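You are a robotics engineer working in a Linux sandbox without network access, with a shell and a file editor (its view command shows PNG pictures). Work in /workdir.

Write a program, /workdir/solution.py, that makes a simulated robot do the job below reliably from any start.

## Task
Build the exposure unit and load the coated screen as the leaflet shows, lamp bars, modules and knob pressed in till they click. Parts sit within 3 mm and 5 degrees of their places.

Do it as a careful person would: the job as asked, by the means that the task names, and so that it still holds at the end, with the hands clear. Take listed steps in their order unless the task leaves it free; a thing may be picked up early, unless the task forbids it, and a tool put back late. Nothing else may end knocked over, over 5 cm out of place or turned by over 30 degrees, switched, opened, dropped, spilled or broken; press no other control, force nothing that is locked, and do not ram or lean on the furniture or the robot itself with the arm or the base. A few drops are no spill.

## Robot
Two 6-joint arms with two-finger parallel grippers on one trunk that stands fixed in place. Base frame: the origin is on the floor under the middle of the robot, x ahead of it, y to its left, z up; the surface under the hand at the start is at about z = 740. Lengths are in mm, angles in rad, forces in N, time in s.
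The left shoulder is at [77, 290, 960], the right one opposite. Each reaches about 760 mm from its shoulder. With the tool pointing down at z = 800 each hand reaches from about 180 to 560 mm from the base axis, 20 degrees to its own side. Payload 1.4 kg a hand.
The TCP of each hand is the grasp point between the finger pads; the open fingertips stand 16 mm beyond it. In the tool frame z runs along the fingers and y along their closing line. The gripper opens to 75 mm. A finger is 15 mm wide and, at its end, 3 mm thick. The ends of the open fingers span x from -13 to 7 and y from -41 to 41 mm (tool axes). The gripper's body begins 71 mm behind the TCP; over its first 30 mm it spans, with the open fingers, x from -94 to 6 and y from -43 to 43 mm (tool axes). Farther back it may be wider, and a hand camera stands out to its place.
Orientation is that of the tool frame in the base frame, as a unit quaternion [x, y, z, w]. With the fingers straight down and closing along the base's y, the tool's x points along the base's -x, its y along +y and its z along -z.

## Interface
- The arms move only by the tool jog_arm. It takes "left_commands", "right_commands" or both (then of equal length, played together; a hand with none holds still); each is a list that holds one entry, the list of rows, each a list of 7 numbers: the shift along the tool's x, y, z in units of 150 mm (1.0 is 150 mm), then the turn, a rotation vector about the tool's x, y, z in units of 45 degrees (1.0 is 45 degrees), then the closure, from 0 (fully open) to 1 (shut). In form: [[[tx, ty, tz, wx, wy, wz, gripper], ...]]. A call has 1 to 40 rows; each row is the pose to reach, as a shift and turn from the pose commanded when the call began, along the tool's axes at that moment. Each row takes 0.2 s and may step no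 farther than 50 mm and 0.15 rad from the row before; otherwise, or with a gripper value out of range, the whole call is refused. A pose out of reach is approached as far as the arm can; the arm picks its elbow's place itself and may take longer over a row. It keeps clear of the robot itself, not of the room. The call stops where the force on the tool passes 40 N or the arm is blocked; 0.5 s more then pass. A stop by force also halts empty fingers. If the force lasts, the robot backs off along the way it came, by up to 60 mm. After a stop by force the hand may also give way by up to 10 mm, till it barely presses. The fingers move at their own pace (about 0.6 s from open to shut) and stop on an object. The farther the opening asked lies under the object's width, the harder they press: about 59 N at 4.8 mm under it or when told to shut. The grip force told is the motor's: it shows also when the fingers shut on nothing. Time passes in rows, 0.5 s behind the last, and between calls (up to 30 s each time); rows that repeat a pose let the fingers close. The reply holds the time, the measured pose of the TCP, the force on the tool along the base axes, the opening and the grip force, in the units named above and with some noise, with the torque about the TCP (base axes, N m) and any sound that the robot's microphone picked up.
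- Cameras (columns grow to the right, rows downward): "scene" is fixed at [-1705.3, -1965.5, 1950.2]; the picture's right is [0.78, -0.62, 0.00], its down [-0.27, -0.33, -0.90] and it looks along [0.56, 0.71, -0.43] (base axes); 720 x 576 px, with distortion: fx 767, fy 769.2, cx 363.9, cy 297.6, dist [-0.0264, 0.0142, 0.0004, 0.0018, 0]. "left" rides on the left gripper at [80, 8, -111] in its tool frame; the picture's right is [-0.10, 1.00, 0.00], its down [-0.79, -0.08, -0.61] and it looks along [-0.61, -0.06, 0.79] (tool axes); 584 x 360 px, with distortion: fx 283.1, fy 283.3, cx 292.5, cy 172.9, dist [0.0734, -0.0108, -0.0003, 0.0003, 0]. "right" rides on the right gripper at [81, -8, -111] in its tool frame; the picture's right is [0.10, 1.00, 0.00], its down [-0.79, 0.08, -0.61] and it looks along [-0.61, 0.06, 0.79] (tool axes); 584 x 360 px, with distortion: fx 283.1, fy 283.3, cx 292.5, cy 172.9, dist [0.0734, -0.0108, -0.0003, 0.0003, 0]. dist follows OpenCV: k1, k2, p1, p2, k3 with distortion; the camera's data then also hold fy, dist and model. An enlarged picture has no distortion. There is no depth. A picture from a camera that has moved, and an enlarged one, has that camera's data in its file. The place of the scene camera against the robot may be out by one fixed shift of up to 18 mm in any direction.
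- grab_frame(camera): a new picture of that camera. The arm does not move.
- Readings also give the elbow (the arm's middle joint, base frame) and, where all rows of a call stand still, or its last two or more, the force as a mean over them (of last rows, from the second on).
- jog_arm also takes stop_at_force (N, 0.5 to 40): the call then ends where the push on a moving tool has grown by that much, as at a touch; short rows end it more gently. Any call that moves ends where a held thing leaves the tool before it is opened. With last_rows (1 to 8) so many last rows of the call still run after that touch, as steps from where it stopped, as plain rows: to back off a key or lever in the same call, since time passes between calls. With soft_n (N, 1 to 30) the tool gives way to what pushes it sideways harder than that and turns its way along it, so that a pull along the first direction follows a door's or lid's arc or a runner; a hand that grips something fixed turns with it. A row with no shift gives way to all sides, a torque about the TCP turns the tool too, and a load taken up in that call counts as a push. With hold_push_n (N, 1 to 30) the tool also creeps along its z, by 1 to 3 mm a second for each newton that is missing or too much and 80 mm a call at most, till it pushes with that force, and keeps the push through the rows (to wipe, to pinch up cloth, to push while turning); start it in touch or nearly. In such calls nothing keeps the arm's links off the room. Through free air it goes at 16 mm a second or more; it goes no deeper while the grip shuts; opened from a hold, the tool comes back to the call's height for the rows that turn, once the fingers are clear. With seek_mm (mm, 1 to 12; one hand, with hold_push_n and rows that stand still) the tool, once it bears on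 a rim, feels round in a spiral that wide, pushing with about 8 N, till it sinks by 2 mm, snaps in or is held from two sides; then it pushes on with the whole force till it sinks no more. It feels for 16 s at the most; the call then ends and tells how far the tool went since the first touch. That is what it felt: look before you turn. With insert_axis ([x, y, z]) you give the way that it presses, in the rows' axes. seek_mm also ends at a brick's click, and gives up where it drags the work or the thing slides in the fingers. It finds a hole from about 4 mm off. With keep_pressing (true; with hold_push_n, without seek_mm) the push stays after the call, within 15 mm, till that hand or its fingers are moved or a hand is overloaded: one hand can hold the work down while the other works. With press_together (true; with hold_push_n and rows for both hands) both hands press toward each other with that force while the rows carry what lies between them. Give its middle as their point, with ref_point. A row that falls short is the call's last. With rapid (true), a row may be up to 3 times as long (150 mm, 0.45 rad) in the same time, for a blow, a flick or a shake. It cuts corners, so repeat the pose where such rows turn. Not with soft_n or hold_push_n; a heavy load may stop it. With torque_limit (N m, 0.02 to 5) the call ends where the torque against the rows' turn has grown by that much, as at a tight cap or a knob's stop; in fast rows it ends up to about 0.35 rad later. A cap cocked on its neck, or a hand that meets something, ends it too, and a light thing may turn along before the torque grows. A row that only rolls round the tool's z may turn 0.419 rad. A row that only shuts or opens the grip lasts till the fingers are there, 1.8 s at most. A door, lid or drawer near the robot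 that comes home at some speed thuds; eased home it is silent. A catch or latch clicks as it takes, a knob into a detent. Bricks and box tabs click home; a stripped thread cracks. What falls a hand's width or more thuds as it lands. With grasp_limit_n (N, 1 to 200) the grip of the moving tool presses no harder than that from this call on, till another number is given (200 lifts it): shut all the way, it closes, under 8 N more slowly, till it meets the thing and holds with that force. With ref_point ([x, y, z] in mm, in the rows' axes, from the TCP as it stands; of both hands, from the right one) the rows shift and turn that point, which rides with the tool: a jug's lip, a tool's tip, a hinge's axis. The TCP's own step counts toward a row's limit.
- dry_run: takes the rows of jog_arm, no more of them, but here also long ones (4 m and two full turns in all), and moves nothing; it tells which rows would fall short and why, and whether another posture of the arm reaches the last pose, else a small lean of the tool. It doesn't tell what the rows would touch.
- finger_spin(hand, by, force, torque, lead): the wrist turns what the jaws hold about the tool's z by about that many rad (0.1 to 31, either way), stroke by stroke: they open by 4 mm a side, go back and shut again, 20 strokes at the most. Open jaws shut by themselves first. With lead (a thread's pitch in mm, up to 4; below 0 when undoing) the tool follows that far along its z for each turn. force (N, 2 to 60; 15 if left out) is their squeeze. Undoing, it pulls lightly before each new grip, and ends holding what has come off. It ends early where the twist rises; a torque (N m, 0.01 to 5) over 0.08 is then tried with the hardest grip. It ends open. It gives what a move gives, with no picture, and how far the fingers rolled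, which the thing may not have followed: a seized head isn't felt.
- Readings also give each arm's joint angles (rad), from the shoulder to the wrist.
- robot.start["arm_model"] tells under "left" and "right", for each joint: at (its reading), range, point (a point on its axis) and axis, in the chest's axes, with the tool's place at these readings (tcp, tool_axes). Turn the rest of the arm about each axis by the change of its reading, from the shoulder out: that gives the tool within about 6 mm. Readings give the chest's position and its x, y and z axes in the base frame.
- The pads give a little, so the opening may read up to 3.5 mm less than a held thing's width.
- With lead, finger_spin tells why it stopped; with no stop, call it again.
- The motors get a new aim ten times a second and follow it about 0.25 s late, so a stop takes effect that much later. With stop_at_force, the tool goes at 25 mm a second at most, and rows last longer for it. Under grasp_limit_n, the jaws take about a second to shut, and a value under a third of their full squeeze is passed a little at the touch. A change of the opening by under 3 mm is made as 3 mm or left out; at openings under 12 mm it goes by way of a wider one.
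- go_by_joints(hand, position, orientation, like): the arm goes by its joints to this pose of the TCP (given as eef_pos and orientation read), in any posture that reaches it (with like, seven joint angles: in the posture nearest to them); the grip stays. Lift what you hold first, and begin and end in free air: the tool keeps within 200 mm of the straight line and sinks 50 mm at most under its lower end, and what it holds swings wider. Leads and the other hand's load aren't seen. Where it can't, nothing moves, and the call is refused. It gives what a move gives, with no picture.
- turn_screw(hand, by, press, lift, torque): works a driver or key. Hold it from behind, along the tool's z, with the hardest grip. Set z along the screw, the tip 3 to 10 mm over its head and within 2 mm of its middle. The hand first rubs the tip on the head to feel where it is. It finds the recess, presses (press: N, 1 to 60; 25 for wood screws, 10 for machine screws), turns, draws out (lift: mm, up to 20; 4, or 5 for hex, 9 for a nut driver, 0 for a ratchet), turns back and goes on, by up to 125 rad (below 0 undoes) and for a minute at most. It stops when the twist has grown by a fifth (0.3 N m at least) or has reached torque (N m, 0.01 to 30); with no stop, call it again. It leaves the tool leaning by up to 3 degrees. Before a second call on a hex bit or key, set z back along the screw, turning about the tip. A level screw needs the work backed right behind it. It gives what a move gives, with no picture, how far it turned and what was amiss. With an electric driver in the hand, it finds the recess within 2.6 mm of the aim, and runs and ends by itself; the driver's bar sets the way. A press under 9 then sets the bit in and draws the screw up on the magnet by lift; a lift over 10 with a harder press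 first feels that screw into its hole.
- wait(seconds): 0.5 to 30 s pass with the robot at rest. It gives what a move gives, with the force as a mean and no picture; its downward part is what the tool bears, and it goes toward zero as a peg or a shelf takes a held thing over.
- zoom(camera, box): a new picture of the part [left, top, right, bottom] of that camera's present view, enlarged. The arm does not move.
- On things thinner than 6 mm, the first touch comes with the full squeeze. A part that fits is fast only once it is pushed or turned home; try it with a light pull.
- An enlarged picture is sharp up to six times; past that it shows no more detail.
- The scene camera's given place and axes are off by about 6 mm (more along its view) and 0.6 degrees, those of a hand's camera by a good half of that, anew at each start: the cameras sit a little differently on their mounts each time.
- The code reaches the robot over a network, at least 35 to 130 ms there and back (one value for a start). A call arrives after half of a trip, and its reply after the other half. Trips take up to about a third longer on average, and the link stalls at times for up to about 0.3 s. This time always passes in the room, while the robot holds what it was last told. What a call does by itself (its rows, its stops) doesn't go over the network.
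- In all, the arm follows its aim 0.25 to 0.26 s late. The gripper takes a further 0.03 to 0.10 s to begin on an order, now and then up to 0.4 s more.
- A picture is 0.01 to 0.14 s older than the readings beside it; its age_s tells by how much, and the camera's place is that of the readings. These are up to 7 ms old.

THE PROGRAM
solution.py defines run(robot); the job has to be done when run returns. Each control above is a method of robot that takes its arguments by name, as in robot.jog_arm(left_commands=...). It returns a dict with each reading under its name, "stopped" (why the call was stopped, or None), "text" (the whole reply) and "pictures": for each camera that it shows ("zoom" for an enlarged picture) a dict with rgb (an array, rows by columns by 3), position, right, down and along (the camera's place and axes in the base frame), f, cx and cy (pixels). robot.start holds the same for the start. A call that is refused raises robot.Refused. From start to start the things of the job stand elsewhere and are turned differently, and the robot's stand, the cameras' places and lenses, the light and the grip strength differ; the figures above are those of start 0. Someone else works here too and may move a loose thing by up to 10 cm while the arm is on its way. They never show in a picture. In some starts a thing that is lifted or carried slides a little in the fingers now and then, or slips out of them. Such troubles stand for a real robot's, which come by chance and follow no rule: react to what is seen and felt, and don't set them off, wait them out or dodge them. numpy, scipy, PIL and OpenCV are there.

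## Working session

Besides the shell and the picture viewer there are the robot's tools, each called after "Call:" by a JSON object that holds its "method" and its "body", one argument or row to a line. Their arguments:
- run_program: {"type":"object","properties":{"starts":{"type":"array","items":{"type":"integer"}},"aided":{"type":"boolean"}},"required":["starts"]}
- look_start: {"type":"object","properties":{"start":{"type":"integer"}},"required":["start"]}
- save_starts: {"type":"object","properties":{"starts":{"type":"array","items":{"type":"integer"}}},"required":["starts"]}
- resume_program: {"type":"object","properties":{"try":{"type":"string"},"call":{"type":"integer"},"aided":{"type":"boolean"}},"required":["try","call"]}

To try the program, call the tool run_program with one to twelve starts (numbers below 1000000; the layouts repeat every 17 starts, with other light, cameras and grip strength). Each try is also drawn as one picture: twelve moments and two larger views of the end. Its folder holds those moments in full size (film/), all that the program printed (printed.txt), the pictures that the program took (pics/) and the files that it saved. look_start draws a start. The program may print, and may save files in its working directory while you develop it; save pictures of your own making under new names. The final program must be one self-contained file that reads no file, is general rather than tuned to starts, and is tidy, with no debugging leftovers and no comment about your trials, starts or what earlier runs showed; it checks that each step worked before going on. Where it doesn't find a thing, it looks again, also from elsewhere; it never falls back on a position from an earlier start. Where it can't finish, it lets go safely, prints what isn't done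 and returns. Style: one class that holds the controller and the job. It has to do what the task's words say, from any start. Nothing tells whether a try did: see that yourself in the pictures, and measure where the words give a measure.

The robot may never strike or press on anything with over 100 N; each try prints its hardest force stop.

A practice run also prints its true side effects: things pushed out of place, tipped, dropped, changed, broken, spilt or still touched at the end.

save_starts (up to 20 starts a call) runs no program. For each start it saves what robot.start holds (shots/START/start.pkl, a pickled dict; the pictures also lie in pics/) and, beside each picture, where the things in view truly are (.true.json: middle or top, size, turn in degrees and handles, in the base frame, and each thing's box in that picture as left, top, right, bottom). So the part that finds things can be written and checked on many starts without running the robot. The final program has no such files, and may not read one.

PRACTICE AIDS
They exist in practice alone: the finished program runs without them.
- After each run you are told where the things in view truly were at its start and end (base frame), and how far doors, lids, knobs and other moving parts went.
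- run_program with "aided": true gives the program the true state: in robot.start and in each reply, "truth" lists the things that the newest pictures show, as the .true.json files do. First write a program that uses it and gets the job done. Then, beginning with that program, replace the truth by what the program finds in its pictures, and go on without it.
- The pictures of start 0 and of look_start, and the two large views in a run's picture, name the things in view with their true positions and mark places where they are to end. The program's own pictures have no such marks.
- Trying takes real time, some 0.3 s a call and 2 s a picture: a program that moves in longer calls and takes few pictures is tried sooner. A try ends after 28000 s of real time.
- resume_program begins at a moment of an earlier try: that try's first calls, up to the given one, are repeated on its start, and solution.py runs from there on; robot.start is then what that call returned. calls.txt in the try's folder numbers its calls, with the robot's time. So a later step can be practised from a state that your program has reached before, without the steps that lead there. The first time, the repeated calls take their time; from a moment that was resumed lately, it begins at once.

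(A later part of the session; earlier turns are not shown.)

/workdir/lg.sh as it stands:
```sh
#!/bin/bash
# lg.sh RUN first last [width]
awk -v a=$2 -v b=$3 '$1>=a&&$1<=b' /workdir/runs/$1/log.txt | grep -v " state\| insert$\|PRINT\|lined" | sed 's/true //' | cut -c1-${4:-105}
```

View /workdir/m.png

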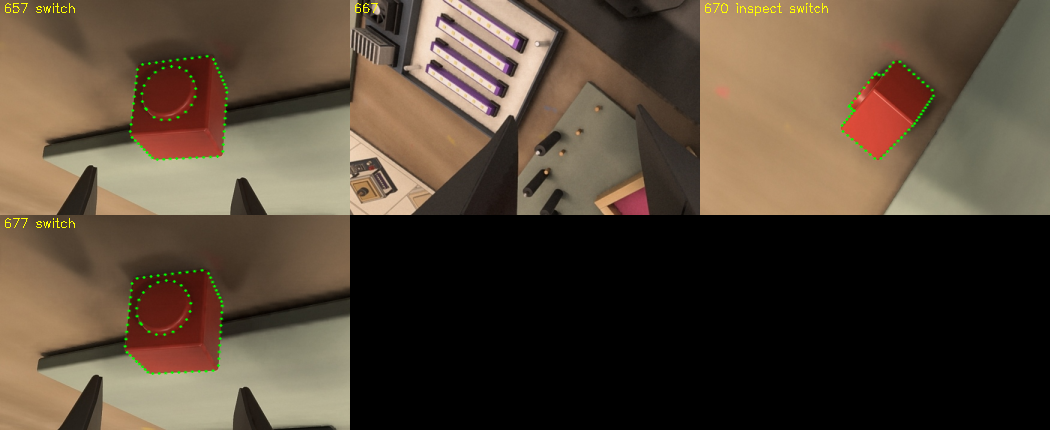

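```bash
cd /workdir && wc src/*.py && cat src/h_handle.py
```

```text
   209   1111   7800 src/a_geom.py
   276   2146  15101 src/b_shapes.py
   280   1983  15103 src/c_vision.py
   163    950   8880 src/d_core.py
   149   1155   9933 src/e_find.py
   212   1308  11278 src/f_move.py
   192   1323  12027 src/g_plan.py
   465   2933  24919 src/h_handle.py
  1946  12909 105041 total
    # ------------------------------------------------------------ handling parts

    def refit(self, pictures, thing, *spread):
        """Fits a thing near its known pose; spreads as in stiffness."""
        T, model = self.place_of(thing), SHAPES['unit' if thing is self.case and self.loading else thing.kind]
        views = self.views(pictures, thing.kind, T, thing)
        fits = [fit(views, model, T, stiffness(*spread), (*coarse, 1.2, .7, .5, .4)) for coarse in ((), (4, 2.8, 1.8))]
        return max(fits, key=lambda found: found.merit - (norm((found.T - T)[:2, 3]) / spread[0]) ** 2)

    def correct(self, arm, miss, pivot):
        """Moves the hand's aim by what a point of it was seen to miss."""
        self.settle(arm, nudged(tool_pose(arm, arm.aim), miss, pivot))

    def close_up(self, arm, thing):
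        model = SHAPES[thing.kind]
        return self.snap(arm, apply(self.place_of(thing), model.centre), norm(model.size) / 2 + 12)

    def grip(self, arm, thing, stance):
        """Steers the fingers round a part by sight, shuts them, and measures how it sits between them."""
        model, down = SHAPES[thing.kind], way_in(stance['tool'])
        gap = min(45, apply(thing.T, model.corners)[:, 2].max() + 24 - stance['tool'][2, 3])
        round_from_above = not PARTS[thing.kind].period and abs(thing.T[2, 2]) > .9
        self.call_up(arm)
        arm.opening = min(75, stance['width'] + stance['margin'])
        self.approach(arm, shift(-gap * down) @ stance['tool'])
        for _ in range(3):
            found = self.refit([self.close_up(arm, thing)], thing, 5, 5, .7, .5, .5, .1 if round_from_above else 4)
            if found.score < (.55 if norm((found.T - thing.T)[:2, 3]) < 4 else .64):
                raise Setback(f'the {thing.kind} is no longer where it was')
            tool = found.T @ inv(thing.T) @ stance['tool']
            miss = difference(shift(-gap * down) @ tool, tool_pose(arm, arm.q), PADS)
            self.correct(arm, miss, PADS)
            if norm(miss[:2]) < stance['margin'] / 4:
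                break
        if thing.seat is not None:
            self.case.T = shift((found.T - thing.T)[:3, 3] * [1, 1, 0]) @ self.case.T
        self.step(arm, (gap - 5) * down, 6)
        self.creep(arm, tool, down)
        self.set_opening(arm, 0, 4)
        if not -5.5 < arm.width - stance['width'] < 3:
            raise Setback(f'the fingers did not get the {thing.kind}')
        along_pads = difference(inv(tool_pose(arm, arm.q)) @ tool, np.eye(4), PADS) * [1, 0, 1, 0, 1, 0]
        arm.held, arm.grasp, thing.seat = thing, nudged(np.eye(4), along_pads, PADS) @ stance['grasp'], None
        arm.grasp = self.fit_grasp(arm, [self.close_up(arm, thing)], grounded=True)
        arm.point = apply(arm.grasp, model.centre)

    def lift(self, arm):
        part = PARTS[arm.held.kind]
        self.step(arm, 8 * Z, 3, part.weight * Z)
        self.step(arm, max(30, part.entry) * Z)

    def let_go(self, arm, margin=8):
        """Opens the fingers and draws them out."""
        if arm.held:
            arm.held.T, arm.held = self.place_of(arm.held), None
        self.set_opening(arm, min(75, arm.width + margin + 2))
        arm.point = PADS
        self.step(arm, -35 * way_in(tool_pose(arm, arm.aim)), 7, np.zeros(3))

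    def land(self, arm, move):
        """Lowers the held part onto what is under it, and hands its weight over."""
        self.step(arm, move, 2.5)
        self.play(arm, [arm.aim] * 2, push=np.zeros(3))

    def fit_grasp(self, arm, pictures, grounded=False):
        """Fits the held part between the pads, where pictures tell little about its distance.

        While it stands on the ground its height is known; afterwards a change has to show clearly to be believed."""
        thing, tools = arm.held, [tool_pose(arm, picture.q) for picture in pictures]
        model, down = SHAPES[thing.kind], way_in(tools[0]) @ tools[0][:3, :3]
        views = [self.views([picture], thing.kind, tool @ arm.grasp, thing, tool)[0] for picture, tool in zip(pictures, tools)]
        level = np.cross(Y, down)

        def trial(doubt, slides, turns, *guesses):
            turns = np.diag(turns) * DEG
            modes = np.block([[np.diag(slides) @ [level, Y, down], np.zeros((3, 3))],
                              [np.cross(turns, apply(arm.grasp, model.centre) - PADS), turns]])
            fits = [fit(views, model, guess @ arm.grasp, np.linalg.inv(modes.T @ modes),
                        (2.5, 1.7, 1.2, .7, .5, .4), arm.grasp) for guess in (np.eye(4), *guesses)]
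            return [(found.merit - doubt * len(views), found) for found in fits]

        if grounded:
            trials = trial(0, (3, .5, .1), (.5, .5, .7), *shift(np.outer([-3, 3], level)))
        else:
            trials = [*trial(0, (.03, .1, .03), (.1, .1, .1)),
                      *trial(4, (.03, .1, 4), (.1, .1, .1), *shift(np.outer([-3, 3, 7], down))),
                      *trial(35 if thing.kind == 'fan' else 13, (2 if model.size[0] > 100 else .03, .5, 2), (2, 5, 1),
                             *(about(PADS, ry(swing)) for swing in (-18, -8, 8, 18))),
                      *trial(35 if thing.kind == 'fan' else 15, (4, .3, 6), (1, 2, .5),
                             *shift(lattice([-3, 3], [0], [0, 6]) @ [level, Y, down]))]
            if thing.kind in ('pane', 'screen'):
                trials += trial(2.5, (3, .1, .03), (.1, .1, .1), *shift(np.outer([-3, 3], level)))
        found = max(trials, key=lambda entry: entry[0])[1]
        return found.T if found.score > (.5 if grounded else .65) else arm.grasp

    def check_grasp(self, arm):
        """Follows a part that has slid in the fingers; as what lies behind it can feign that, it has to show from three places."""
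        pictures, corners = [self.close_up(arm, arm.held)], SHAPES[arm.held.kind].corners
        grasp = self.fit_grasp(arm, pictures)
        if norm(apply(grasp, corners) - apply(arm.grasp, corners), axis=1).max() > 1:
            tool = tool_pose(arm, arm.aim)
            moves = [25 * Z, 25 * Z + 20 * unit((arm.links.base - tool[:3, 3]) @ tool[:3, 1] * tool[:3, 1] * [1, 1, 0])]
            for move in moves:
                self.step(arm, move)
                pictures.append(self.close_up(arm, arm.held))
            grasp = self.fit_grasp(arm, pictures)
            for move in moves[::-1]:
                self.step(arm, -move)
        arm.grasp = grasp

    def set_down(self, arm, stance):
        """Puts the held part on the bench."""
        self.travel(arm, readings_for(arm, shift(25 * Z) @ stance['tool']))
        self.check_grasp(arm)
        self.settle(arm, shift(10 * Z) @ stance['tool'] @ stance['grasp'] @ inv(arm.grasp))
        self.land(arm, -12.5 * Z)
        self.let_go(arm, stance['margin'])

    def seated(self, *kinds):
        return [thing for kind in kinds for thing in self.things if thing.kind == kind and thing.seat is not None]

    def landmarks(self):
        """What tells where the case is; the last is the nearest to the work."""
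        return [self.case, *self.seated('pane')] if self.loading else [self.case]

    def sight_seat(self, arm, seat):
        """Looks past the held part for its place, and follows the case by what shows of it."""
        radius = max(norm(SHAPES[arm.held.kind].size[:2]) / 2 + 45, 120 * self.loading)
        picture, goal = self.snap(arm, self.place_of(arm.held)[:3, 3], radius), None
        for mark in self.landmarks():
            found = self.refit([picture], mark, 3, 3, 1, .3, .3, 1.5)
            if found.score > .55 and found.sought > 20:
                goal = found.T @ inv(self.place_of(mark)) @ self.case.T @ seat
                self.case.T = levelled(goal, TABLE + seat[2, 3]) @ inv(seat)
        if goal is None:
            raise Setback('the case is no longer where it was')
        return goal

    def line_up(self, arm, seat, aside):
        """Steers the held part by sight to just over its place, and returns how far over."""
        thing, part = arm.held, PARTS[arm.held.kind]
        foot = lattice([-.5, .5], [-.5, .5], [0]) * SHAPES[thing.kind].size * bool(part.period)
        for look in range(7):
            goal = shift((part.entry + HOVER) * Z + aside) @ self.sight_seat(arm, seat)
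            off = apply(goal, foot) - apply(self.place_of(thing), foot)
            if norm(off[:, :2], axis=1).max() < .5 + .15 * look and np.abs(off[:, 2]).max() < 3:
                return HOVER - off[:, 2].mean()
            miss = difference(goal, self.place_of(thing))
            self.correct(arm, miss * (1 if norm(miss[:3]) > 4 else .6), arm.grasp[:3, 3])
        return HOVER

    def press_home(self, arm, most):
        """Presses harder and harder until the part clicks; if it does not, takes it higher, clear of the socket's rim."""
        for force in np.linspace(9, most, 5):
            if not self.clicked:
                self.bear(arm, -force * Z)
        self.bear(arm, -4 * Z)
        self.bear(arm, np.zeros(3))
        tool, rise = tool_pose(arm, arm.q), SHAPES[arm.held.kind].size[2] + 2.5 - apply(inv(arm.grasp), PADS)[2]
        if not self.clicked:
            self.set_opening(arm, arm.width + 6)
            self.creep(arm, shift(min(rise, 2.8) * Z) @ tool, Z)
        if not self.clicked:
            self.set_opening(arm, 0)
            arm.grasp = shift((tool - tool_pose(arm, arm.q))[2, 3] * tool[2, :3]) @ arm.grasp
        return self.clicked

    def lower(self, arm, seat, landed=0):
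        """Steers a part that has play in its place down to the very middle of it; tells whether it got down."""
        thing, limit, near = arm.held, np.inf, .6 if landed else 1
        for _ in range(12):
            miss = difference(self.sight_seat(arm, seat), self.place_of(thing))[:3]
            height, aside = -miss[2], np.clip(.6 * miss, -3, 3) * [1, 1, 0]
            if height > limit:
                return False
            if height > 11:
                self.step(arm, aside - 9 * Z, 2.5)
                limit = height - 2
                continue
            if landed and norm(miss[:2]) < near + .15 * landed:
                break
            if landed:
                self.step(arm, 9 * Z, 3, PARTS[thing.kind].weight * Z)
                self.correct(arm, np.r_[aside - 2 * Z, 0, 0, 0], PADS)
            self.land(arm, -7 * Z if landed else aside - (max(height, 0) + 1.5) * Z)
            landed, limit = landed + 1, 2.7 if thing.kind == 'screen' else 7
        return True

    def insert(self, arm, seat):
        """Puts the held part into its place; where it lands on the rim, that tells its true distance for the next try."""
        thing, part, most = arm.held, PARTS[arm.held.kind], 26
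        mouth, middle = part.entry - (1.8 if part.clicks else 3), seat
        for pad in self.seated('pad'):
            seat = shift((pad.seat - seat)[:3, 3] * [1, 1, 0]) @ seat
        self.approach(arm, shift((part.entry + 15) * Z) @ self.case.T @ seat @ inv(arm.grasp))
        ahead = unit(np.cross(tool_pose(arm, arm.q)[:3, 1], Z))
        for along, across in ((0, 0), (0, 0), (1, 0), (-1, 0), (0, 1), (0, -1), (2, 0), (-2, 0)):
            self.check_grasp(arm)
            gap = self.line_up(arm, seat, 1.1 * (along * ahead + across * np.cross(Z, ahead)))
            for depth in (gap + 7.5, 3, 3)[:1 if part.clicks else 3]:
                self.step(arm, -depth * Z, 2)
                if part.clicks:
                    self.bear(arm, -4 * Z)
                goal = self.sight_seat(arm, seat)
                *aside, height = (inv(goal) @ self.place_of(thing))[:3, 3]
                if height < mouth or norm(aside) > 1.5:
                    break
            if part.clicks and (height < mouth or height < part.entry + 1 and norm(aside) < 1.2 or self.clicked):
                self.step(arm, -max(height, 0) * Z, 4)
                if self.press_home(arm, most):
                    return
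                most = min(most + 3, 33)
            elif height >= mouth:
                ray = arm.eye[:3, 3] - arm.grasp[:3, 3]
                ray /= max(.4 * norm(ray), tool_pose(arm, arm.q)[2, :3] @ ray)
                arm.grasp = shift(np.clip(part.entry - .5 - height, -3, 3) * ray * (SHAPES[thing.kind].size[1] < 45)) @ arm.grasp
            elif not self.loading:
                return self.land(arm, -(max(height, 0) + 1.5) * Z)
            elif self.lower(arm, middle):
                return
            self.bear(arm, part.weight * Z)
            self.step(arm, (part.entry + HOVER + 4 - (inv(goal) @ self.place_of(thing))[2, 3]) * Z, 4)
            self.settle(arm, shift((part.entry + HOVER) * Z) @ goal @ inv(arm.grasp))
        raise Setback(f'the {thing.kind} does not go in')

    def check_seated(self, thing, seat):
        """Measures from several sides whether a part sits in its place, and where it and the loose ones under it sit."""
        middle = SHAPES[thing.kind].centre
        pictures = self.look_round(apply(self.place_of(thing), middle), 70 if thing.kind == 'post' else 105, 2 + self.loading)
        for mark, spread in zip(self.landmarks(), ((6, 6, 3, .7, .7, 2), (2, 2, 2, .3, .3, 1))):
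            fits = [self.refit([picture], mark, *spread) for picture in pictures]
            for picture, found in zip(pictures, fits):
                picture.T = self.place_of(mark) @ inv(found.T) @ picture.T
            pictures = [picture for picture, found in zip(pictures, fits) if found.score > .55]
            if len(pictures) < 2:
                raise Setback('the case is no longer where it was')
        found = self.refit(pictures, thing, 3, 3, 3, 1.5, 1.5, 3)
        off = difference(inv(self.case.T) @ found.T, seat, middle)
        aside, proud = 9 if self.loading else 3, 6 if thing.kind in ('pad', 'weight') else 3
        if found.score < .5 or norm(off[:2]) > aside or off[2] > proud or norm(off[3:5]) > 4 * DEG:
            thing.T, thing.seat = found.T, None
            raise Setback(f'the {thing.kind} does not sit in its place')
        for other in self.seated('screen', 'pad', 'weight') or [thing]:
            found = self.refit(pictures, other, 1.5, 1.5, .2, .1, .1, 1.5) if self.loading else found
            other.seat = levelled(inv(self.case.T) @ found.T, other.seat[2, 3])

    def centre(self, plan):
        """Checks a part that was let go in its place, and sets it anew as long as the load sits off the middle.

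        A screen that has been shoved aside is pushed back with what lies in it."""
        arm, thing, aim = plan.arm, plan.thing, plan.seat
        for attempt in range(6):
            self.check_seated(thing, plan.seat)
            offs = [(other.seat - plan.seat)[:3, 3] * [1, 1, 0] for other in self.seated('screen', 'pad', 'weight')]
            limit = min(2.4, 1.3 + .2 * len(offs) + .2 * attempt)
            if all(norm(off) < limit for off in offs) or attempt == 5:
                return
            thing.T, aim = self.place_of(thing), shift(-.5 * np.mean(offs[1:] or offs, axis=0)) @ aim
            plan.put['tool'] = thing.T @ inv(plan.put['grasp'])
            self.grip(arm, thing, plan.put)
            if len(offs) > 1 and norm(offs[0]) > limit:
                play = 2.6 if thing.kind == 'pad' else 3.6
                self.lower(arm, shift(-play * np.sign(offs[0]) * (np.abs(offs[0]) > 1)) @ aim, 1)
            self.lower(arm, aim, 1)
            thing.seat = plan.seat
            self.let_go(arm)

    # ------------------------------------------------------------ moving the case

    def lane(self, goal):
        """The room that the case sweeps on its way to a goal."""
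        block = shape(box(0, 0, 296, 206, 0, 40, 'plain'))
        return [(block, nudged(self.case.T, share * difference(goal, self.case.T), (0, 0, 0))) for share in np.linspace(0, 1, 7)]

    def working_place(self):
        """The nearest place between the mats to which the case can be drawn."""
        fixed = height_map([(SHAPES[fixture.kind], fixture.T) for fixture in self.fixtures]) > TABLE + 1
        front = apply(self.case.T, SHAPES['case'].corners)[:, 0].min()
        farthest = min(front - self.bench()[0, 0] + 25, self.case.T[0, 3] - 345)
        moves = [shift((-pull, aside, 0)) @ self.case.T for pull in np.arange(farthest, 20, -20) for aside in (0, 10, -10, 20, -20)]
        touched = (fixed & (height_map(self.lane(self.case.T)[:1]) > TABLE + 1)).sum()
        return next((goal for goal in moves if (fixed & (height_map(self.lane(goal)) > TABLE + 1)).sum() <= touched), self.case.T)

    def rim_hold(self, goal):
        """The arm and the tool's pose on the case's rim, nearly in line with its weight, that serve best for a move."""
        obstacles, options = self.obstacles(self.case), []
        holds = [pose(rz(turned + flip) @ DOWN @ ry(lean), (*point, RIM - 1.5 + abs(lean) / 15)) @ shift(-PADS)
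                 for turned, point in [*((0, (x, y)) for x in range(-40, 21, 10) for y in (-93.5, 93.5)),
                                       *((90, (-138.5, y)) for y in range(-40, 41, 10))]
                 for flip in (0, 180) for lean in range(-30, 31, 10)]
        T = self.case.T @ np.array(holds)
        out_of_line = (apply(T, PADS) - apply(self.case.T, (25, 0, 0)))[:, 1]
        for arm in self.arms.values():
            leeway = np.min([self.leeway(arm, readings_for(arm, shift(up * Z) @ end @ holds))
                             for end in (self.case.T, goal) for up in (0, 50)], axis=0)
            room = np.min([headroom(obstacles.wide, fingers_at(T, 18)), self.clearance(arm, T, obstacles.far),
                           self.clearance(arm, goal @ holds, obstacles.far)], axis=0)
            cost = np.abs(out_of_line) / 15 + 5 * (1 + T[:, 2, 2]) + 12 * np.maximum(0, .4 - leeway) + 100 * ((room < 0) | (leeway < 0))
            options.append((cost.min(), arm, holds[cost.argmin()]))
        cost, arm, hold = min(options, key=lambda option: option[0])
        if cost >= 100:
            raise Setback('the case cannot be taken by its rim')
        return arm, hold

    def slide_case(self, goal):
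        """Slides the case by its rim, with a push that grows until it keeps up."""
        if norm((goal - self.case.T)[:2, 3]) < 15:
            return
        self.find_case()
        arm, hold = self.rim_hold(goal)
        self.call_up(arm)
        arm.opening = 18
        self.approach(arm, shift(25 * Z) @ self.case.T @ hold)
        found = self.refit([self.snap(arm)], self.case, 5, 5, 1.5, .3, .3, 2)
        if found.score < .55:
            raise Setback('the case is no longer where it was')
        self.correct(arm, difference(shift(20 * Z) @ found.T @ hold, tool_pose(arm, arm.q), PADS), PADS)
        self.step(arm, -22 * Z, 5)
        self.set_opening(arm, 0)
        if not 1.5 < arm.width < 6:
            raise Setback('the fingers did not get the rim')
        start, way, force = tool_pose(arm, arm.q), (goal - self.case.T)[:3, 3], 5
        for _ in range(30):
            gone = (tool_pose(arm, arm.q) - start)[:3, 3] @ unit(way)
            self.case.T = levelled(shift(gone * unit(way)) @ found.T, TABLE)
            if gone > norm(way) + 2:
                break
            behind = (tool_pose(arm, arm.aim) - start)[:3, 3] @ unit(way) - gone
            force = np.clip(force + .12 * (behind - 3), 0, 24)
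            self.slide(arm, shift(min(gone + 18, norm(way) + 10) * unit(way)) @ start, 3, force * unit(way))
        self.bear(arm, np.zeros(3))
        self.let_go(arm, 13)
        self.find_case()

    # ------------------------------------------------------------ the job

    def free_hand(self, arm):
        """Puts what the hand still holds back where it took it, unless it has clicked in, and opens the fingers."""
        if arm.opening and not arm.held:
            return
        source, arm.source = arm.source, None
        self.bear(arm, np.zeros(3))
        if arm.held and source and self.clicked:
            arm.held.seat = source.seat
        elif arm.held and source and not arm.opening and arm.width > 6:
            self.lift(arm)
            return self.set_down(arm, source.pick)
        self.let_go(arm, 14)

    def recover(self):
        """Frees the hands and looks how things stand."""
        for arm in self.arms.values():
            self.free_hand(arm)
        self.find_case()
        for thing in [thing for thing in self.things if thing.unsure and thing.seat is None]:
            self.find_again(thing)

    def persist(self, action, *arguments):
        """Does an action, and again after each setback."""
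        for self.setbacks in range(7):
            try:
                if self.setbacks and self.things:
                    self.recover()
                return action(*arguments)
            except Setback as setback:
                print(f'Trying again, as {setback}.')
        raise Failure

    def advance(self, things, seats=(), keep_free=()):
        """Takes the handiest of some loose parts one hop toward a seat, or out of the way."""
        things[0].unsure = True
        plan = self.choose(things, seats, keep_free)
        thing, arm, things[0].unsure = plan.thing, plan.arm, False
        thing.unsure, arm.source, self.clicked = True, plan, False
        self.grip(arm, thing, plan.pick)
        self.lift(arm)
        if plan.seat is None:
            self.set_down(arm, plan.put)
            self.find_again(thing)
            return
        self.insert(arm, plan.seat)
        thing.seat, arm.source = plan.seat, None
        self.unchecked = None if PARTS[thing.kind].clicks else plan
        self.let_go(arm)
        if PARTS[thing.kind].clicks and not self.clicked:
            thing.seat = None
            raise Setback(f'the {thing.kind} came loose again')

    def fit_one(self, kind, places):
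        """Brings one part of a kind nearer to its place or into it, and checks it there."""
        if self.unchecked and self.unchecked.thing.seat is None:
            self.unchecked = None
        if not self.unchecked and self.open_seats(kind, places):
            self.take_stock([kind])
            things = [thing for thing in self.things if thing.kind == kind and thing.seat is None]
            if not things:
                raise Setback(f'a {kind} is not to be found')
            self.advance(things, self.open_seats(kind, places))
        if self.unchecked:
            self.centre(self.unchecked)
            self.unchecked = None

    def open_seats(self, kind, places):
        taken = [thing.seat[:3, 3] for thing in self.things if thing.kind == kind and thing.seat is not None]
        return [shift(place) for place in places if all(norm(place - other) > 10 for other in taken)]

    def install(self, steps):
        for kind, places in steps:
            for _ in range(5 + 3 * len(places)):
                if self.open_seats(kind, places):
                    self.persist(self.fit_one, kind, places)
            if self.open_seats(kind, places):
                raise Failure

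    def shift_case(self, goal):
        """Clears the way of the case and slides it there; where that fails, the job goes on with the case as it stands."""
        if norm((goal - self.case.T)[:2, 3]) < 15:
            return
        lane = self.lane(goal)
        swept = height_map(lane) > TABLE + 1

        def clear_and_slide():
            for _ in range(12):
                things = [thing for thing in self.things
                          if thing.seat is None and swept[map_index(apply(thing.T, SHAPES[thing.kind].edges['point']))].any()]
                if not things:
                    return self.slide_case(goal)
                self.advance(things, (), lane)

        try:
            self.persist(clear_and_slide)
        except Failure:
            print('The case could not be moved.')
            self.recover()

    def build(self):
        self.persist(self.take_stock, PARTS, self.persist(self.survey))
        home = self.case.T
        self.shift_case(self.working_place())
        self.install(FITTING)
        way = (home - self.case.T)[:3, 3]
        self.shift_case(shift(max(0, norm(way) - 28) * unit(way)) @ self.case.T)
        self.install(LOADING[:1])
        self.loading = True
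        self.install(LOADING[1:])

    def run(self):
        try:
            self.build()
        except Setback as setback:
            print(f'Giving up, as {setback}.')
        except Failure:
            print('Giving up.')
        for arm in list(self.arms.values()) * 3:
            try:
                self.free_hand(arm)
                self.park(arm)
            except Setback as setback:
                print(f'While clearing the hands, {setback}.')
        undone = [f'{len(self.open_seats(*step))} x {step[0]}' for step in FITTING + LOADING if self.open_seats(*step)]
        print('Not in place: ' + ', '.join(undone) if undone else 'The unit is built and the screen is loaded.')


def run(robot):
    ExposureUnitBuilder(robot).run()
```

```bash
cd /workdir && cat src/f_move.py && ./lg.sh 030_start67 654 690 200
```

```text
    # ------------------------------------------------------------ moving

    def obstacles(self, *skip):
        heights = self.surface(*skip)
        near = widened(heights, 2)
        wide = widened(near, 4)
        return Record(heights=heights, near=near, wide=wide, far=widened(wide, 10))

    @staticmethod
    def leeway(arm, q):
        """How far the joints are from their limits and the elbow from stretching, in rad."""
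        return np.minimum(np.minimum(q - arm.links.range[:, 0], arm.links.range[:, 1] - q).min(-1), q[..., 2] + .95)

    @staticmethod
    def within_reach(arm, q):
        low, high = (arm.links.range + [.02, -.02]).T
        return np.clip(q, np.r_[low[:2], -1.15, low[3:]], high)

    @staticmethod
    def clearance(arm, T, heights):
        """Room in mm that the hand's bulk has over a surface and beside the robot, the parked arm and the wall."""
        bulk = apply(T, BULK)
        x, y = bulk[..., 0], bulk[..., 1] * SIDE[arm.name]
        beside = np.min([x - 172, np.hypot(x - 60, y - 300) - 90, arm.wall - y, np.hypot(x - 130, y + 400) - 200], axis=(0, -1))
        forearm = arm.wall - 85 - apply(T, arm.links.wrist)[..., 1] * SIDE[arm.name]
        return np.min([headroom(heights, bulk) - 3, 3 * beside, 3 * forearm], axis=0)

    def play(self, arm, path, openings=None, trim=None, push=None):
        """Sends joint angles as rows, led by a trim and by what a steadily changing push needs.

        A call that is cut short is a setback."""
        path, trim = np.array(path), arm.trim if trim is None else trim
        pushes = np.linspace(arm.push, arm.push if push is None else push, len(path) + 1)[1:]
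        poses = forward(arm.links, self.within_reach(arm, path + trim + strain(arm.links, path, pushes, arm.point)))
        openings = np.broadcast_to(arm.opening if openings is None else openings, len(poses))
        while len(poses):
            steps = inv(arm.command) @ poses[:40]
            turns = rotvec(steps[:, :3, :3])
            count = max(1, np.cumprod(norm(turns, axis=1) < 2).sum())
            rows = np.c_[steps[:, :3, 3] / 150, turns / (45 * DEG), np.clip(1 - openings[:40] / 75, 0, 1)][:count]
            reply = self.call('jog_arm', **{arm.name + '_commands': [rows.tolist()]})
            self.take_readings(reply)
            arm.command, arm.opening = poses[count - 1], openings[count - 1]
            if reply['stopped'] or 'out of reach' in reply['text']:
                self.rebase(arm)
                arm.astray, reason = True, reply['stopped'] or 'out of reach'
                if not arm.opening or 'left the tool' not in reason:
                    raise Setback(f'the {arm.name} arm was stopped ({reason})')
            else:
                poses, openings = poses[count:], openings[count:]
        arm.aim, arm.trim, arm.push = self.within_reach(arm, path[-1]), trim, pushes[-1]

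    @staticmethod
    def sweep(arm, start, end, stride=40):
        """Evenly spaced joint angles, eased in at the end, that keep within the limits of a row."""
        poses = forward(arm.links, np.linspace(start, end, 21))
        steps = inv(poses[:-1]) @ poses[1:]
        count = 20 * max(norm(steps[:, :3, 3], axis=1).max() / stride, norm(rotvec(steps[:, :3, :3]), axis=1).max() / .12)
        share = np.cumsum([.5, *[1] * int(count), .5])
        return start + (end - start) * (share / share[-1])[:, None]

    def slide(self, arm, T, stride=12, push=None):
        """Moves the fingers along a straight line."""
        start = tool_pose(arm, arm.aim)
        step = difference(T, start)
        count = 1 + int(max(norm(step[:3]) / stride, norm(step[3:]) / .08))
        path = readings_for(arm, np.array([nudged(start, step * (k + 1) / count, (0, 0, 0)) for k in range(count)]))
        self.play(arm, path, push=push)

    def step(self, arm, move, stride=12, push=None):
        self.slide(arm, shift(move) @ tool_pose(arm, arm.aim), stride, push)

    def creep(self, arm, T, way):
        """Edges on along a way until the readings show the fingers level with T."""
        for _ in range(3):
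            rest = way @ (T - tool_pose(arm, arm.q))[:3, 3]
            if rest < .8:
                return
            self.step(arm, min(rest, 5) * way, 2)

    def bear(self, arm, push):
        """Stays where the hand has got to and pushes there with this force."""
        rows = 2 + int(max(norm(push - arm.push) / 2, np.abs(arm.q - arm.aim).max() / .03))
        self.play(arm, np.linspace(arm.aim, arm.q, rows + 1)[1:], trim=np.zeros(6), push=push)

    def settle(self, arm, T):
        """Goes to T nearby so that friction holds each joint back as it will on the way down from there."""
        q = readings_for(arm, T)
        if self.leeway(arm, q) < -.1:
            raise Setback(f'the {arm.name} arm does not reach')
        lead = LAG * np.where(readings_for(arm, shift(-10 * Z) @ T) - q < -LAG, -1, 1)
        self.play(arm, [*self.sweep(arm, arm.aim, q - 2.5 * lead, 12), *(q - k * lead for k in (2.5, 1, .4, 0))], trim=.6 * lead)

    def travel(self, arm, goal):
        """Goes to joint angles through free air; away from both ends it stays above anything that may stand loose."""
        obstacles, routes = self.obstacles(), []

        def raised(q, height):
            lifted = q + np.array([0, -1, 0, 1, 0, 0]) * height / norm(forward(arm.links, q)[:2, 3] - arm.links.base[:2])
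            return self.within_reach(arm, lifted)

        for first, last in sorted(np.ndindex(5, 5), key=sum):
            stops = [arm.aim, *(raised(q, 35 * k) for q, k in ((arm.aim, first), (goal, last)) if k), goal]
            poses = tool_pose(arm, np.vstack([np.linspace(a, b, 30) for a, b in zip(stops, stops[1:])]))
            points = fingers_at(poses, max(arm.width, arm.opening))
            if arm.held:
                points = np.hstack([points, apply(poses @ arm.grasp, SHAPES[arm.held.kind].edges['point'][::3])])
            away = norm(poses[:, None, :2, 3] - poses[[0, -1], :2, 3], axis=2).min(1)
            room = np.min([self.clearance(arm, poses, obstacles.far), 3 * (points[..., 0].min(1) - 125),
                           np.where(away < 3, 99, headroom(obstacles.far, points)),
                           np.where(away < 35, 99, points[..., 2].min(1) - TABLE - 72)], axis=0)
            routes.append(((np.minimum(away, 22) - room).max(), stops))
            if routes[-1][0] <= 0:
                break
        stops = min(routes, key=lambda route: route[0])[1]
        path = [*np.vstack([self.sweep(arm, a, b, 25 if arm.held else 40) for a, b in zip(stops, stops[1:])]), goal]
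        self.play(arm, path, trim=np.zeros(6))
        if arm.astray and not arm.held:
            arm.astray = False
            self.take_readings(self.call('go_by_joints', hand=arm.name, position=arm.command[:3, 3].tolist(), like=arm.angles,
                                         orientation=Rotation.from_matrix(arm.command[:3, :3]).as_quat().tolist()))

    def approach(self, arm, T):
        self.travel(arm, readings_for(arm, shift(10 * Z) @ T))
        self.settle(arm, T)

    @staticmethod
    def polar(arm, bearing, reach, height, lean=0):
        """Joint angles for the fingers pointing down, at a bearing toward the arm's own side."""
        swing = rz(bearing * SIDE[arm.name])
        return joints(arm.links, pose(swing @ ry(-lean) @ DOWN, np.r_[arm.links.base[:2], height] + reach * swing @ X))

    def park(self, arm):
        goal = self.polar(arm, 35, 250, 960)
        if np.abs(goal - arm.aim).max() > .05:
            self.travel(arm, goal)

    def call_up(self, arm):
        """Gives an arm the bench to itself."""
        for other in self.arms.values():
            if other is not arm:
                self.park(other)

    def set_opening(self, arm, opening, rows=3):
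        self.play(arm, [arm.aim] * (rows + 1), np.r_[np.linspace(arm.width, opening, rows + 1)[1:], opening])

    # ------------------------------------------------------------ first look round

    def lookouts(self, arm, point):
        """Safe postures from which the camera has a point in its free field."""
        q = self.chance.uniform([-1.2, -.4, -.8, -.55, -.45, -1.7], [1.2, 1, 1, .15, .45, 1.7], (40000, 6))
        q[:, 3] -= q[:, 1] + q[:, 2]
        q = np.vstack([arm.aim, q[self.leeway(arm, q) > .08]])
        T = tool_pose(arm, q)
        camera = T @ arm.eye
        seen = apply(inv(camera), point)
        ray, slope = unit(camera[:, :3, 3] - point), seen[:, :2] / np.maximum(seen[:, 2:], 1)
        good = np.flatnonzero((T[:, 2, 3] > 850) & (T[:, 2, 3] < 1000) & (ray[:, 2] > .5) & (np.abs(slope[:, 0]) < .7)
                              & (np.abs(slope[:, 1] + .28) < .16))
        heights = self.obstacles().far
        good = good[np.minimum(self.clearance(arm, T[good], heights), headroom(heights, fingers_at(T[good], 75))) > 35]
        return Record(q=q[good], ray=ray[good], slope=slope[good], distance=norm(seen[good], axis=1))

    def sweep_bench(self, arm):
        """Wide pictures of the arm's half of the bench, then of the case from postures that differ widely."""
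        pictures, case = [], None
        arm.opening = 0
        for bearing, reach in ((20, 235), (-10, 235), (-42, 250), (-35, 390), (-8, 390), (18, 390)):
            bearing, lean = (bearing, reach / 30 - 8) + self.chance.uniform(-3, 3, 2) * self.setbacks
            goal = self.polar(arm, bearing, reach, 1000 - reach / 6, lean)
            self.play(arm, [*self.sweep(arm, arm.aim, goal), goal])
            pictures.append(self.snap(arm))
        for picture in pictures[::-1] * 2:
            if not getattr(picture, 'sighting', None):
                found = self.sight_case(picture, case)
                case = case if found is None else found
        return pictures

    def calibrate(self, arm):
        point = apply(self.case.T, SHAPES['case'].centre)
        posts = self.lookouts(arm, point)
        worth = (np.abs(posts.slope[:, 0]) < .3) * (posts.distance > 240) * posts.ray[:, 2] / posts.distance
        chosen = [worth.argmax()]
        for _ in range(6):
            apart = norm((posts.q[:, None] - posts.q[chosen]) * [1.5, 1, 1, 1, 1.3, .6], axis=2).min(1)
            chosen.append((apart * worth).argmax())
        pictures, arm.opening = [], 75
        for q in sorted(posts.q[chosen], key=lambda q: q[5]):
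            self.travel(arm, q)
            pictures.append(self.snap(arm, point, 140))
            self.sight_case(pictures[-1], self.case.T)
        self.solve_eye(arm, pictures)
        return pictures

    def survey(self):
        for arm in self.arms.values():
            self.play(arm, self.sweep(arm, arm.aim, self.polar(arm, 35, 250, 960)))
        wide, close = [], []
        for arm in self.arms.values():
            wide += self.sweep_bench(arm)
            self.play(arm, self.sweep(arm, arm.aim, self.polar(arm, 35, 250, 960)))
        if not any(picture.sighting for picture in wide):
            raise Setback('the case is not in view')
        self.solve_arms(wide)
        self.find_fixtures(wide)
        for arm in self.arms.values():
            self.call_up(arm)
            close += self.calibrate(arm)
        self.solve_arms(wide + close)
        self.find_fixtures(wide)
        return wide

654 plan switch 16.9 r@[582 -443 760] tilt40 ask1 m18 -> r@[361 -359 769] tilt40 ask0 m8 STAGE
657 refit switch 1.00 n77 [-0.3 1.9 0.6 -0 0.1 0.3]
657 correct [-1.8 1.3 -1.1 0.5 0.3 0.3]
661 SETBACK in grip the fingers did not get the switch
662 bear 0 [581.67 -438.83 758.75] F [0 0 0]
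667 case [403.5 7.9 740] y-85.6 T0.0 [400 9 759] y-86 T0
667 find_again
674 inspect switch 0.97 [584.4 -435.8 753.1] y-10.8 T90.0 [578 -437 752] y169 T90
674 plan switch 17.6 r@[581 -440 760] tilt40 ask1 m18 -> r@[352 -384 769] tilt40 ask0 m8 STAGE
677 refit switch 1.00 n77 [0.5 0.4 0.6 -0 0.1 -0.1]
677 correct [-0.9 -1.8 1.7 0 0.1 -0.4]
682 SETBACK in grip the fingers did not get the switch
683 bear 0 [581.31 -439.6 759.55] F [-1 0 -1]
688 case [403.1 8.3 740] y-85.6 T0.0 [400 9 759] y-86 T0
688 find_again
```

```bash
cd /workdir && cat dev.py mk.sh ov.sh lg.sh
```

```text
# ---- dev only
import pickle,time,traceback,sys,os,functools
np.set_printoptions(precision=2,suppress=True,linewidth=170)
KIND={'exposure unit case':'case','lamp bar':'bar','cooling fan':'fan','lamp driver':'driver','timer knob':'knob','switch module':'switch','corner post':'post','framed glass pane':'pane','coated screen':'screen','pressure pad':'pad','ring weight':'weight'}
LOG=open('log.txt','w');DEV=Record(R=None,B=None,depth=0,shots=[],states={})
import builtins
def log(*a): builtins.print(DEV.R.n,' '.join(' '.join(map(str,a)).replace('[ ','[').replace('. ',' ').replace('.0,','').replace('.0]',']').replace(' ]',']').split()),file=LOG,flush=True)
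def tilt(T): return np.degrees(np.arccos(np.clip(T[2,2],-1,1)))
def pdesc(T,kind=None): return '%s y%.1f T%.1f'%((apply(T,SHAPES[kind].centre) if kind else T[:3,3]).round(1),heading(T[:3,0]),tilt(T))
def d6(A,B,p=(0,0,0)): return (difference(A,B,p)*[1,1,1,57.3,57.3,57.3]).round(1)
class Rec:
    def __init__(s,r): s.r=r;s.start=r.start;s.Refused=r.Refused;s.n=0;s.t=0;s.truth=[]
    def __getattr__(s,name):
        def f(**k):
            s.n+=1;r=getattr(s.r,name)(**k);s.t=r.get('time_s',s.t);s.truth=r.get('truth',s.truth)
            if name!='zoom':
                s.last=r;x=[l for l in r['text'].split('\n') if not l.startswith(('left','right','chest','time','stops so far'))]
                if x:log('   >>',x)
            elif 'heard' in r['text']:log('>>zoom',r['text'][-60:])
            return r
        return f
def truth(kind,p):
    t=min([t for t in DEV.R.truth if KIND.get(t['name'])==kind],key=lambda t:norm(p-t['centre']),default=None)
    return '' if t is None else 'true %s y%d T%d'%(t['centre'],t['yaw'],t['tilt'])
def shot(tag,f):
    for m in f.matches: DEV.shots.append((DEV.R.n,tag,m.picture.n,m.pixels.astype(np.float32),m.crisp.astype(np.float16)))
PICS={}
def hook(name,before=None,after=None):
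    f=getattr(ExposureUnitBuilder,name)
    def g(s,*a,**k):
        if before:before(s,*a,**k)
        DEV.depth+=1
        try:r=f(s,*a,**k)
        except Setback as e:
            if not getattr(e,'seen',0):log('SETBACK in',name,e);e.seen=1
            raise
        finally:DEV.depth-=1
        if after:after(s,r,*a,**k)
        return r
    setattr(ExposureUnitBuilder,name,g)
def st(x): T=x['tool'];return '%s@%s tilt%d ask%d m%d'%(HANDS[x['arm']][0],T[:3,3].round().astype(int),180-tilt(T),np.degrees(np.arcsin(abs(T[2,1]))),x['margin'])
def keep(s,*a,**k):
    if not any(arm.held for arm in s.arms.values()): DEV.states[DEV.R.n]=pickle.dumps({k:v for k,v in vars(s).items() if k!='robot'});log('-- state')
def snapped(s,p,*a,**k): p.n=DEV.R.n;PICS[p.n]=(cv2.imencode('.jpg',p.rgb[...,::-1],[1,97])[1],p.arm.name,p.q,p.width,p.focal,p.centre)
def held(s,arm): return (d6(s.place_of(arm.held),DEV.goal) if getattr(DEV,'goal',None) is not None else pdesc(s.place_of(arm.held)),truth(arm.held.kind,s.place_of(arm.held)[:3,3])) if arm.held else (tool_pose(arm,arm.q)[:3,3],)
hook('snap',None,snapped)
hook('fit_one',keep);hook('line_up',None,lambda s,*a:log('lined'));hook('shift_case',lambda s,g:(keep(s),log('move_case',pdesc(s.case.T),'->',pdesc(g))))
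hook('inspect',None,lambda s,f,kind,T:(log('inspect',kind,'%.2f'%f.score,pdesc(f.T,kind),truth(kind,f.T[:3,3])),shot('inspect '+kind,f)))
hook('find_case',None,lambda s,r:log('case',pdesc(s.case.T),truth('case',X)))
hook('choose',None,lambda s,P,*a:log('plan',P.thing.kind,'%.1f'%P.cost,st(P.pick),'->',st(P.put),'' if P.seat is not None else 'STAGE'))
hook('refit',None,lambda s,f,p,t,*a:(setattr(DEV,'rs',f.score),((t is s.case or t.seat is not None) and f.score>.65 and abs(d6(f.T,s.place_of(t))).max()<3) or log('refit',t.kind,'%.2f n%d'%(f.score,f.sought),d6(f.T,s.place_of(t),SHAPES[t.kind].centre)),shot(t.kind,f)))
def rel(kind,p):
    c=[t for t in DEV.R.truth if KIND.get(t['name'])=='case'];ts=[t for t in DEV.R.truth if KIND.get(t['name'])==kind]
    return min([((rz(-c[0]['yaw'])@np.subtract(t['centre'],c[0]['centre']))[:2]-p[:2]).round(1) for t in ts],key=norm) if c and ts else '?'
hook('check_seated',None,lambda s,r,t,seat:log('stack' if s.loading else 'check',*['%s %s true %s'%(o.kind,(o.seat-seat)[:2+(o is t),3].round(1),rel(o.kind,seat[:,3])) for o in s.seated('screen','pad','weight') or [t]],'%.2f'%DEV.rs))
hook('correct',lambda s,arm,m,p:arm.held or log('correct',(m*[1,1,1,57.3,57.3,57.3]).round(1)))
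hook('grip',lambda s,*a:setattr(DEV,'goal',None),lambda s,r,arm,t,*a:log('picked',t.kind,'w',arm.width,'sag',d6(tool_pose(arm,arm.q),tool_pose(arm,arm.aim))))
def mg(s,r,arm,ps,grounded=False):
    p=ps[-1];T=tool_pose(arm,p.q)@r;f=fit(s.views([p],arm.held.kind,T,arm.held),SHAPES[arm.held.kind],T,stiffness(*[.01]*6),(.4,));shot('held',f);d=d6(r,arm.grasp,apply(inv(arm.grasp),PADS))
    if grounded or abs(d).max()>.45 or f.score<.6 or len(ps)>1:log('grasp%d %.2f n%d'%(len(ps),f.score,f.sought),d)
hook('fit_grasp',None,mg)
hook('sight_seat',None,lambda s,g,arm,*a:(setattr(DEV,'goal',g),arm.held and log('see %.2f'%DEV.rs,*held(s,arm))))
hook('bear',None,lambda s,r,arm,F:log('bear %.0f'%F[2],*held(s,arm),'F',np.round(DEV.R.last[arm.name+'_ft_force']).astype(int),*[F[:2].round()]*int(norm(F[:2])>1)))
for n in('insert','set_down','find_again','travel'):hook(n,None if n=='travel' else functools.partial(lambda n,s,*a:log(n),n))
print=lambda *a:log('PRINT',*a) if str(a[0]).startswith('Trying') else (log('PRINT',*a),sys.stdout.write(a[0]+'\n'))
def dev_run(robot,job):
    R=DEV.R=Rec(robot);t=time.process_time();B=DEV.B=ExposureUnitBuilder.__new__(ExposureUnitBuilder)
    try:
        if 'RESUME' in globals():
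            run_dir,n=RESUME;vars(B).update(pickle.loads(pickle.load(open(f'/workdir/runs/{run_dir}/dev.pkl','rb'))['states'][n]));B.robot=R;R.n=n;vars(B).setdefault('loading',B.case.kind=='unit');B.case.kind='case';vars(B).setdefault('clicked',False);[vars(a).setdefault('wall',720) for a in B.arms.values()]
        else:B.__init__(R)
        job(B)
    except Exception: traceback.print_exc(file=sys.stdout);traceback.print_exc(file=LOG)
    log('end; cpu %.0f'%(time.process_time()-t));pickle.dump(dict(shots=DEV.shots,pics=PICS,states=DEV.states),open('dev.pkl','wb'))
def run(robot): dev_run(robot,globals().get('JOB',lambda B:B.run()))
#!/bin/bash
# mk.sh [run_dir call 'job expr']
cd /workdir; cat src/*.py dev.py > solution.py
[ -n "$1" ] && printf "RESUME=('%s',%s)\nJOB=lambda B:(%s)\n" "$1" "$2" "$3" >> solution.py
python3 - <<'P'
import ast,builtins
t=ast.parse(open('/workdir/solution.py').read())
d={n.id for n in ast.walk(t) if isinstance(n,ast.Name) and not isinstance(n.ctx,ast.Load)}|{n.name for n in ast.walk(t) if isinstance(n,(ast.FunctionDef,ast.ClassDef,ast.ExceptHandler))}|{n.arg for n in ast.walk(t) if isinstance(n,ast.arg)}|{(n.asname or n.name).split('.')[0] for n in ast.walk(t) if isinstance(n,ast.alias)}|set(dir(builtins))|{'RESUME'}
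u={n.id for n in ast.walk(t) if isinstance(n,ast.Name)}-d
a={n.attr for n in ast.walk(t) if isinstance(n,ast.Attribute) and getattr(n.value,'id',0)=='self'}-d-{n.attr for n in ast.walk(t) if isinstance(n,ast.Attribute) and isinstance(n.ctx,ast.Store)}
if u|a:print('UNDEFINED',u|a)
P
#!/bin/bash
# ov.sh NNN : setbacks and final stack per start
cd /workdir; grep -H "PRINT Trying\|heard: [^s]" runs/$1_*/log.txt | sed 's/runs.[0-9]*_start//;s/.log.txt//;s/PRINT Trying again, as //;s/; the commanded.*//;s/was stopped (stopped in row [0-9]* ([a-z]* hand)://' | cut -c1-110
for d in runs/$1_*; do echo ${d:14} snaps $(grep -c "heard: snap" $d/log.txt) presses $(grep -c " bear -9 " $d/log.txt) stacks $(grep -c " stack " $d/log.txt) $(grep " stack " $d/log.txt | tail -1 | sed 's/.* stack //;s/[a-z]* \[/[/g'); done
#!/bin/bash
# lg.sh RUN first last [width]
awk -v a=$2 -v b=$3 '$1>=a&&$1<=b' /workdir/runs/$1/log.txt | grep -v " state\| insert$\|PRINT\|lined" | sed 's/true //' | cut -c1-${4:-105}
```

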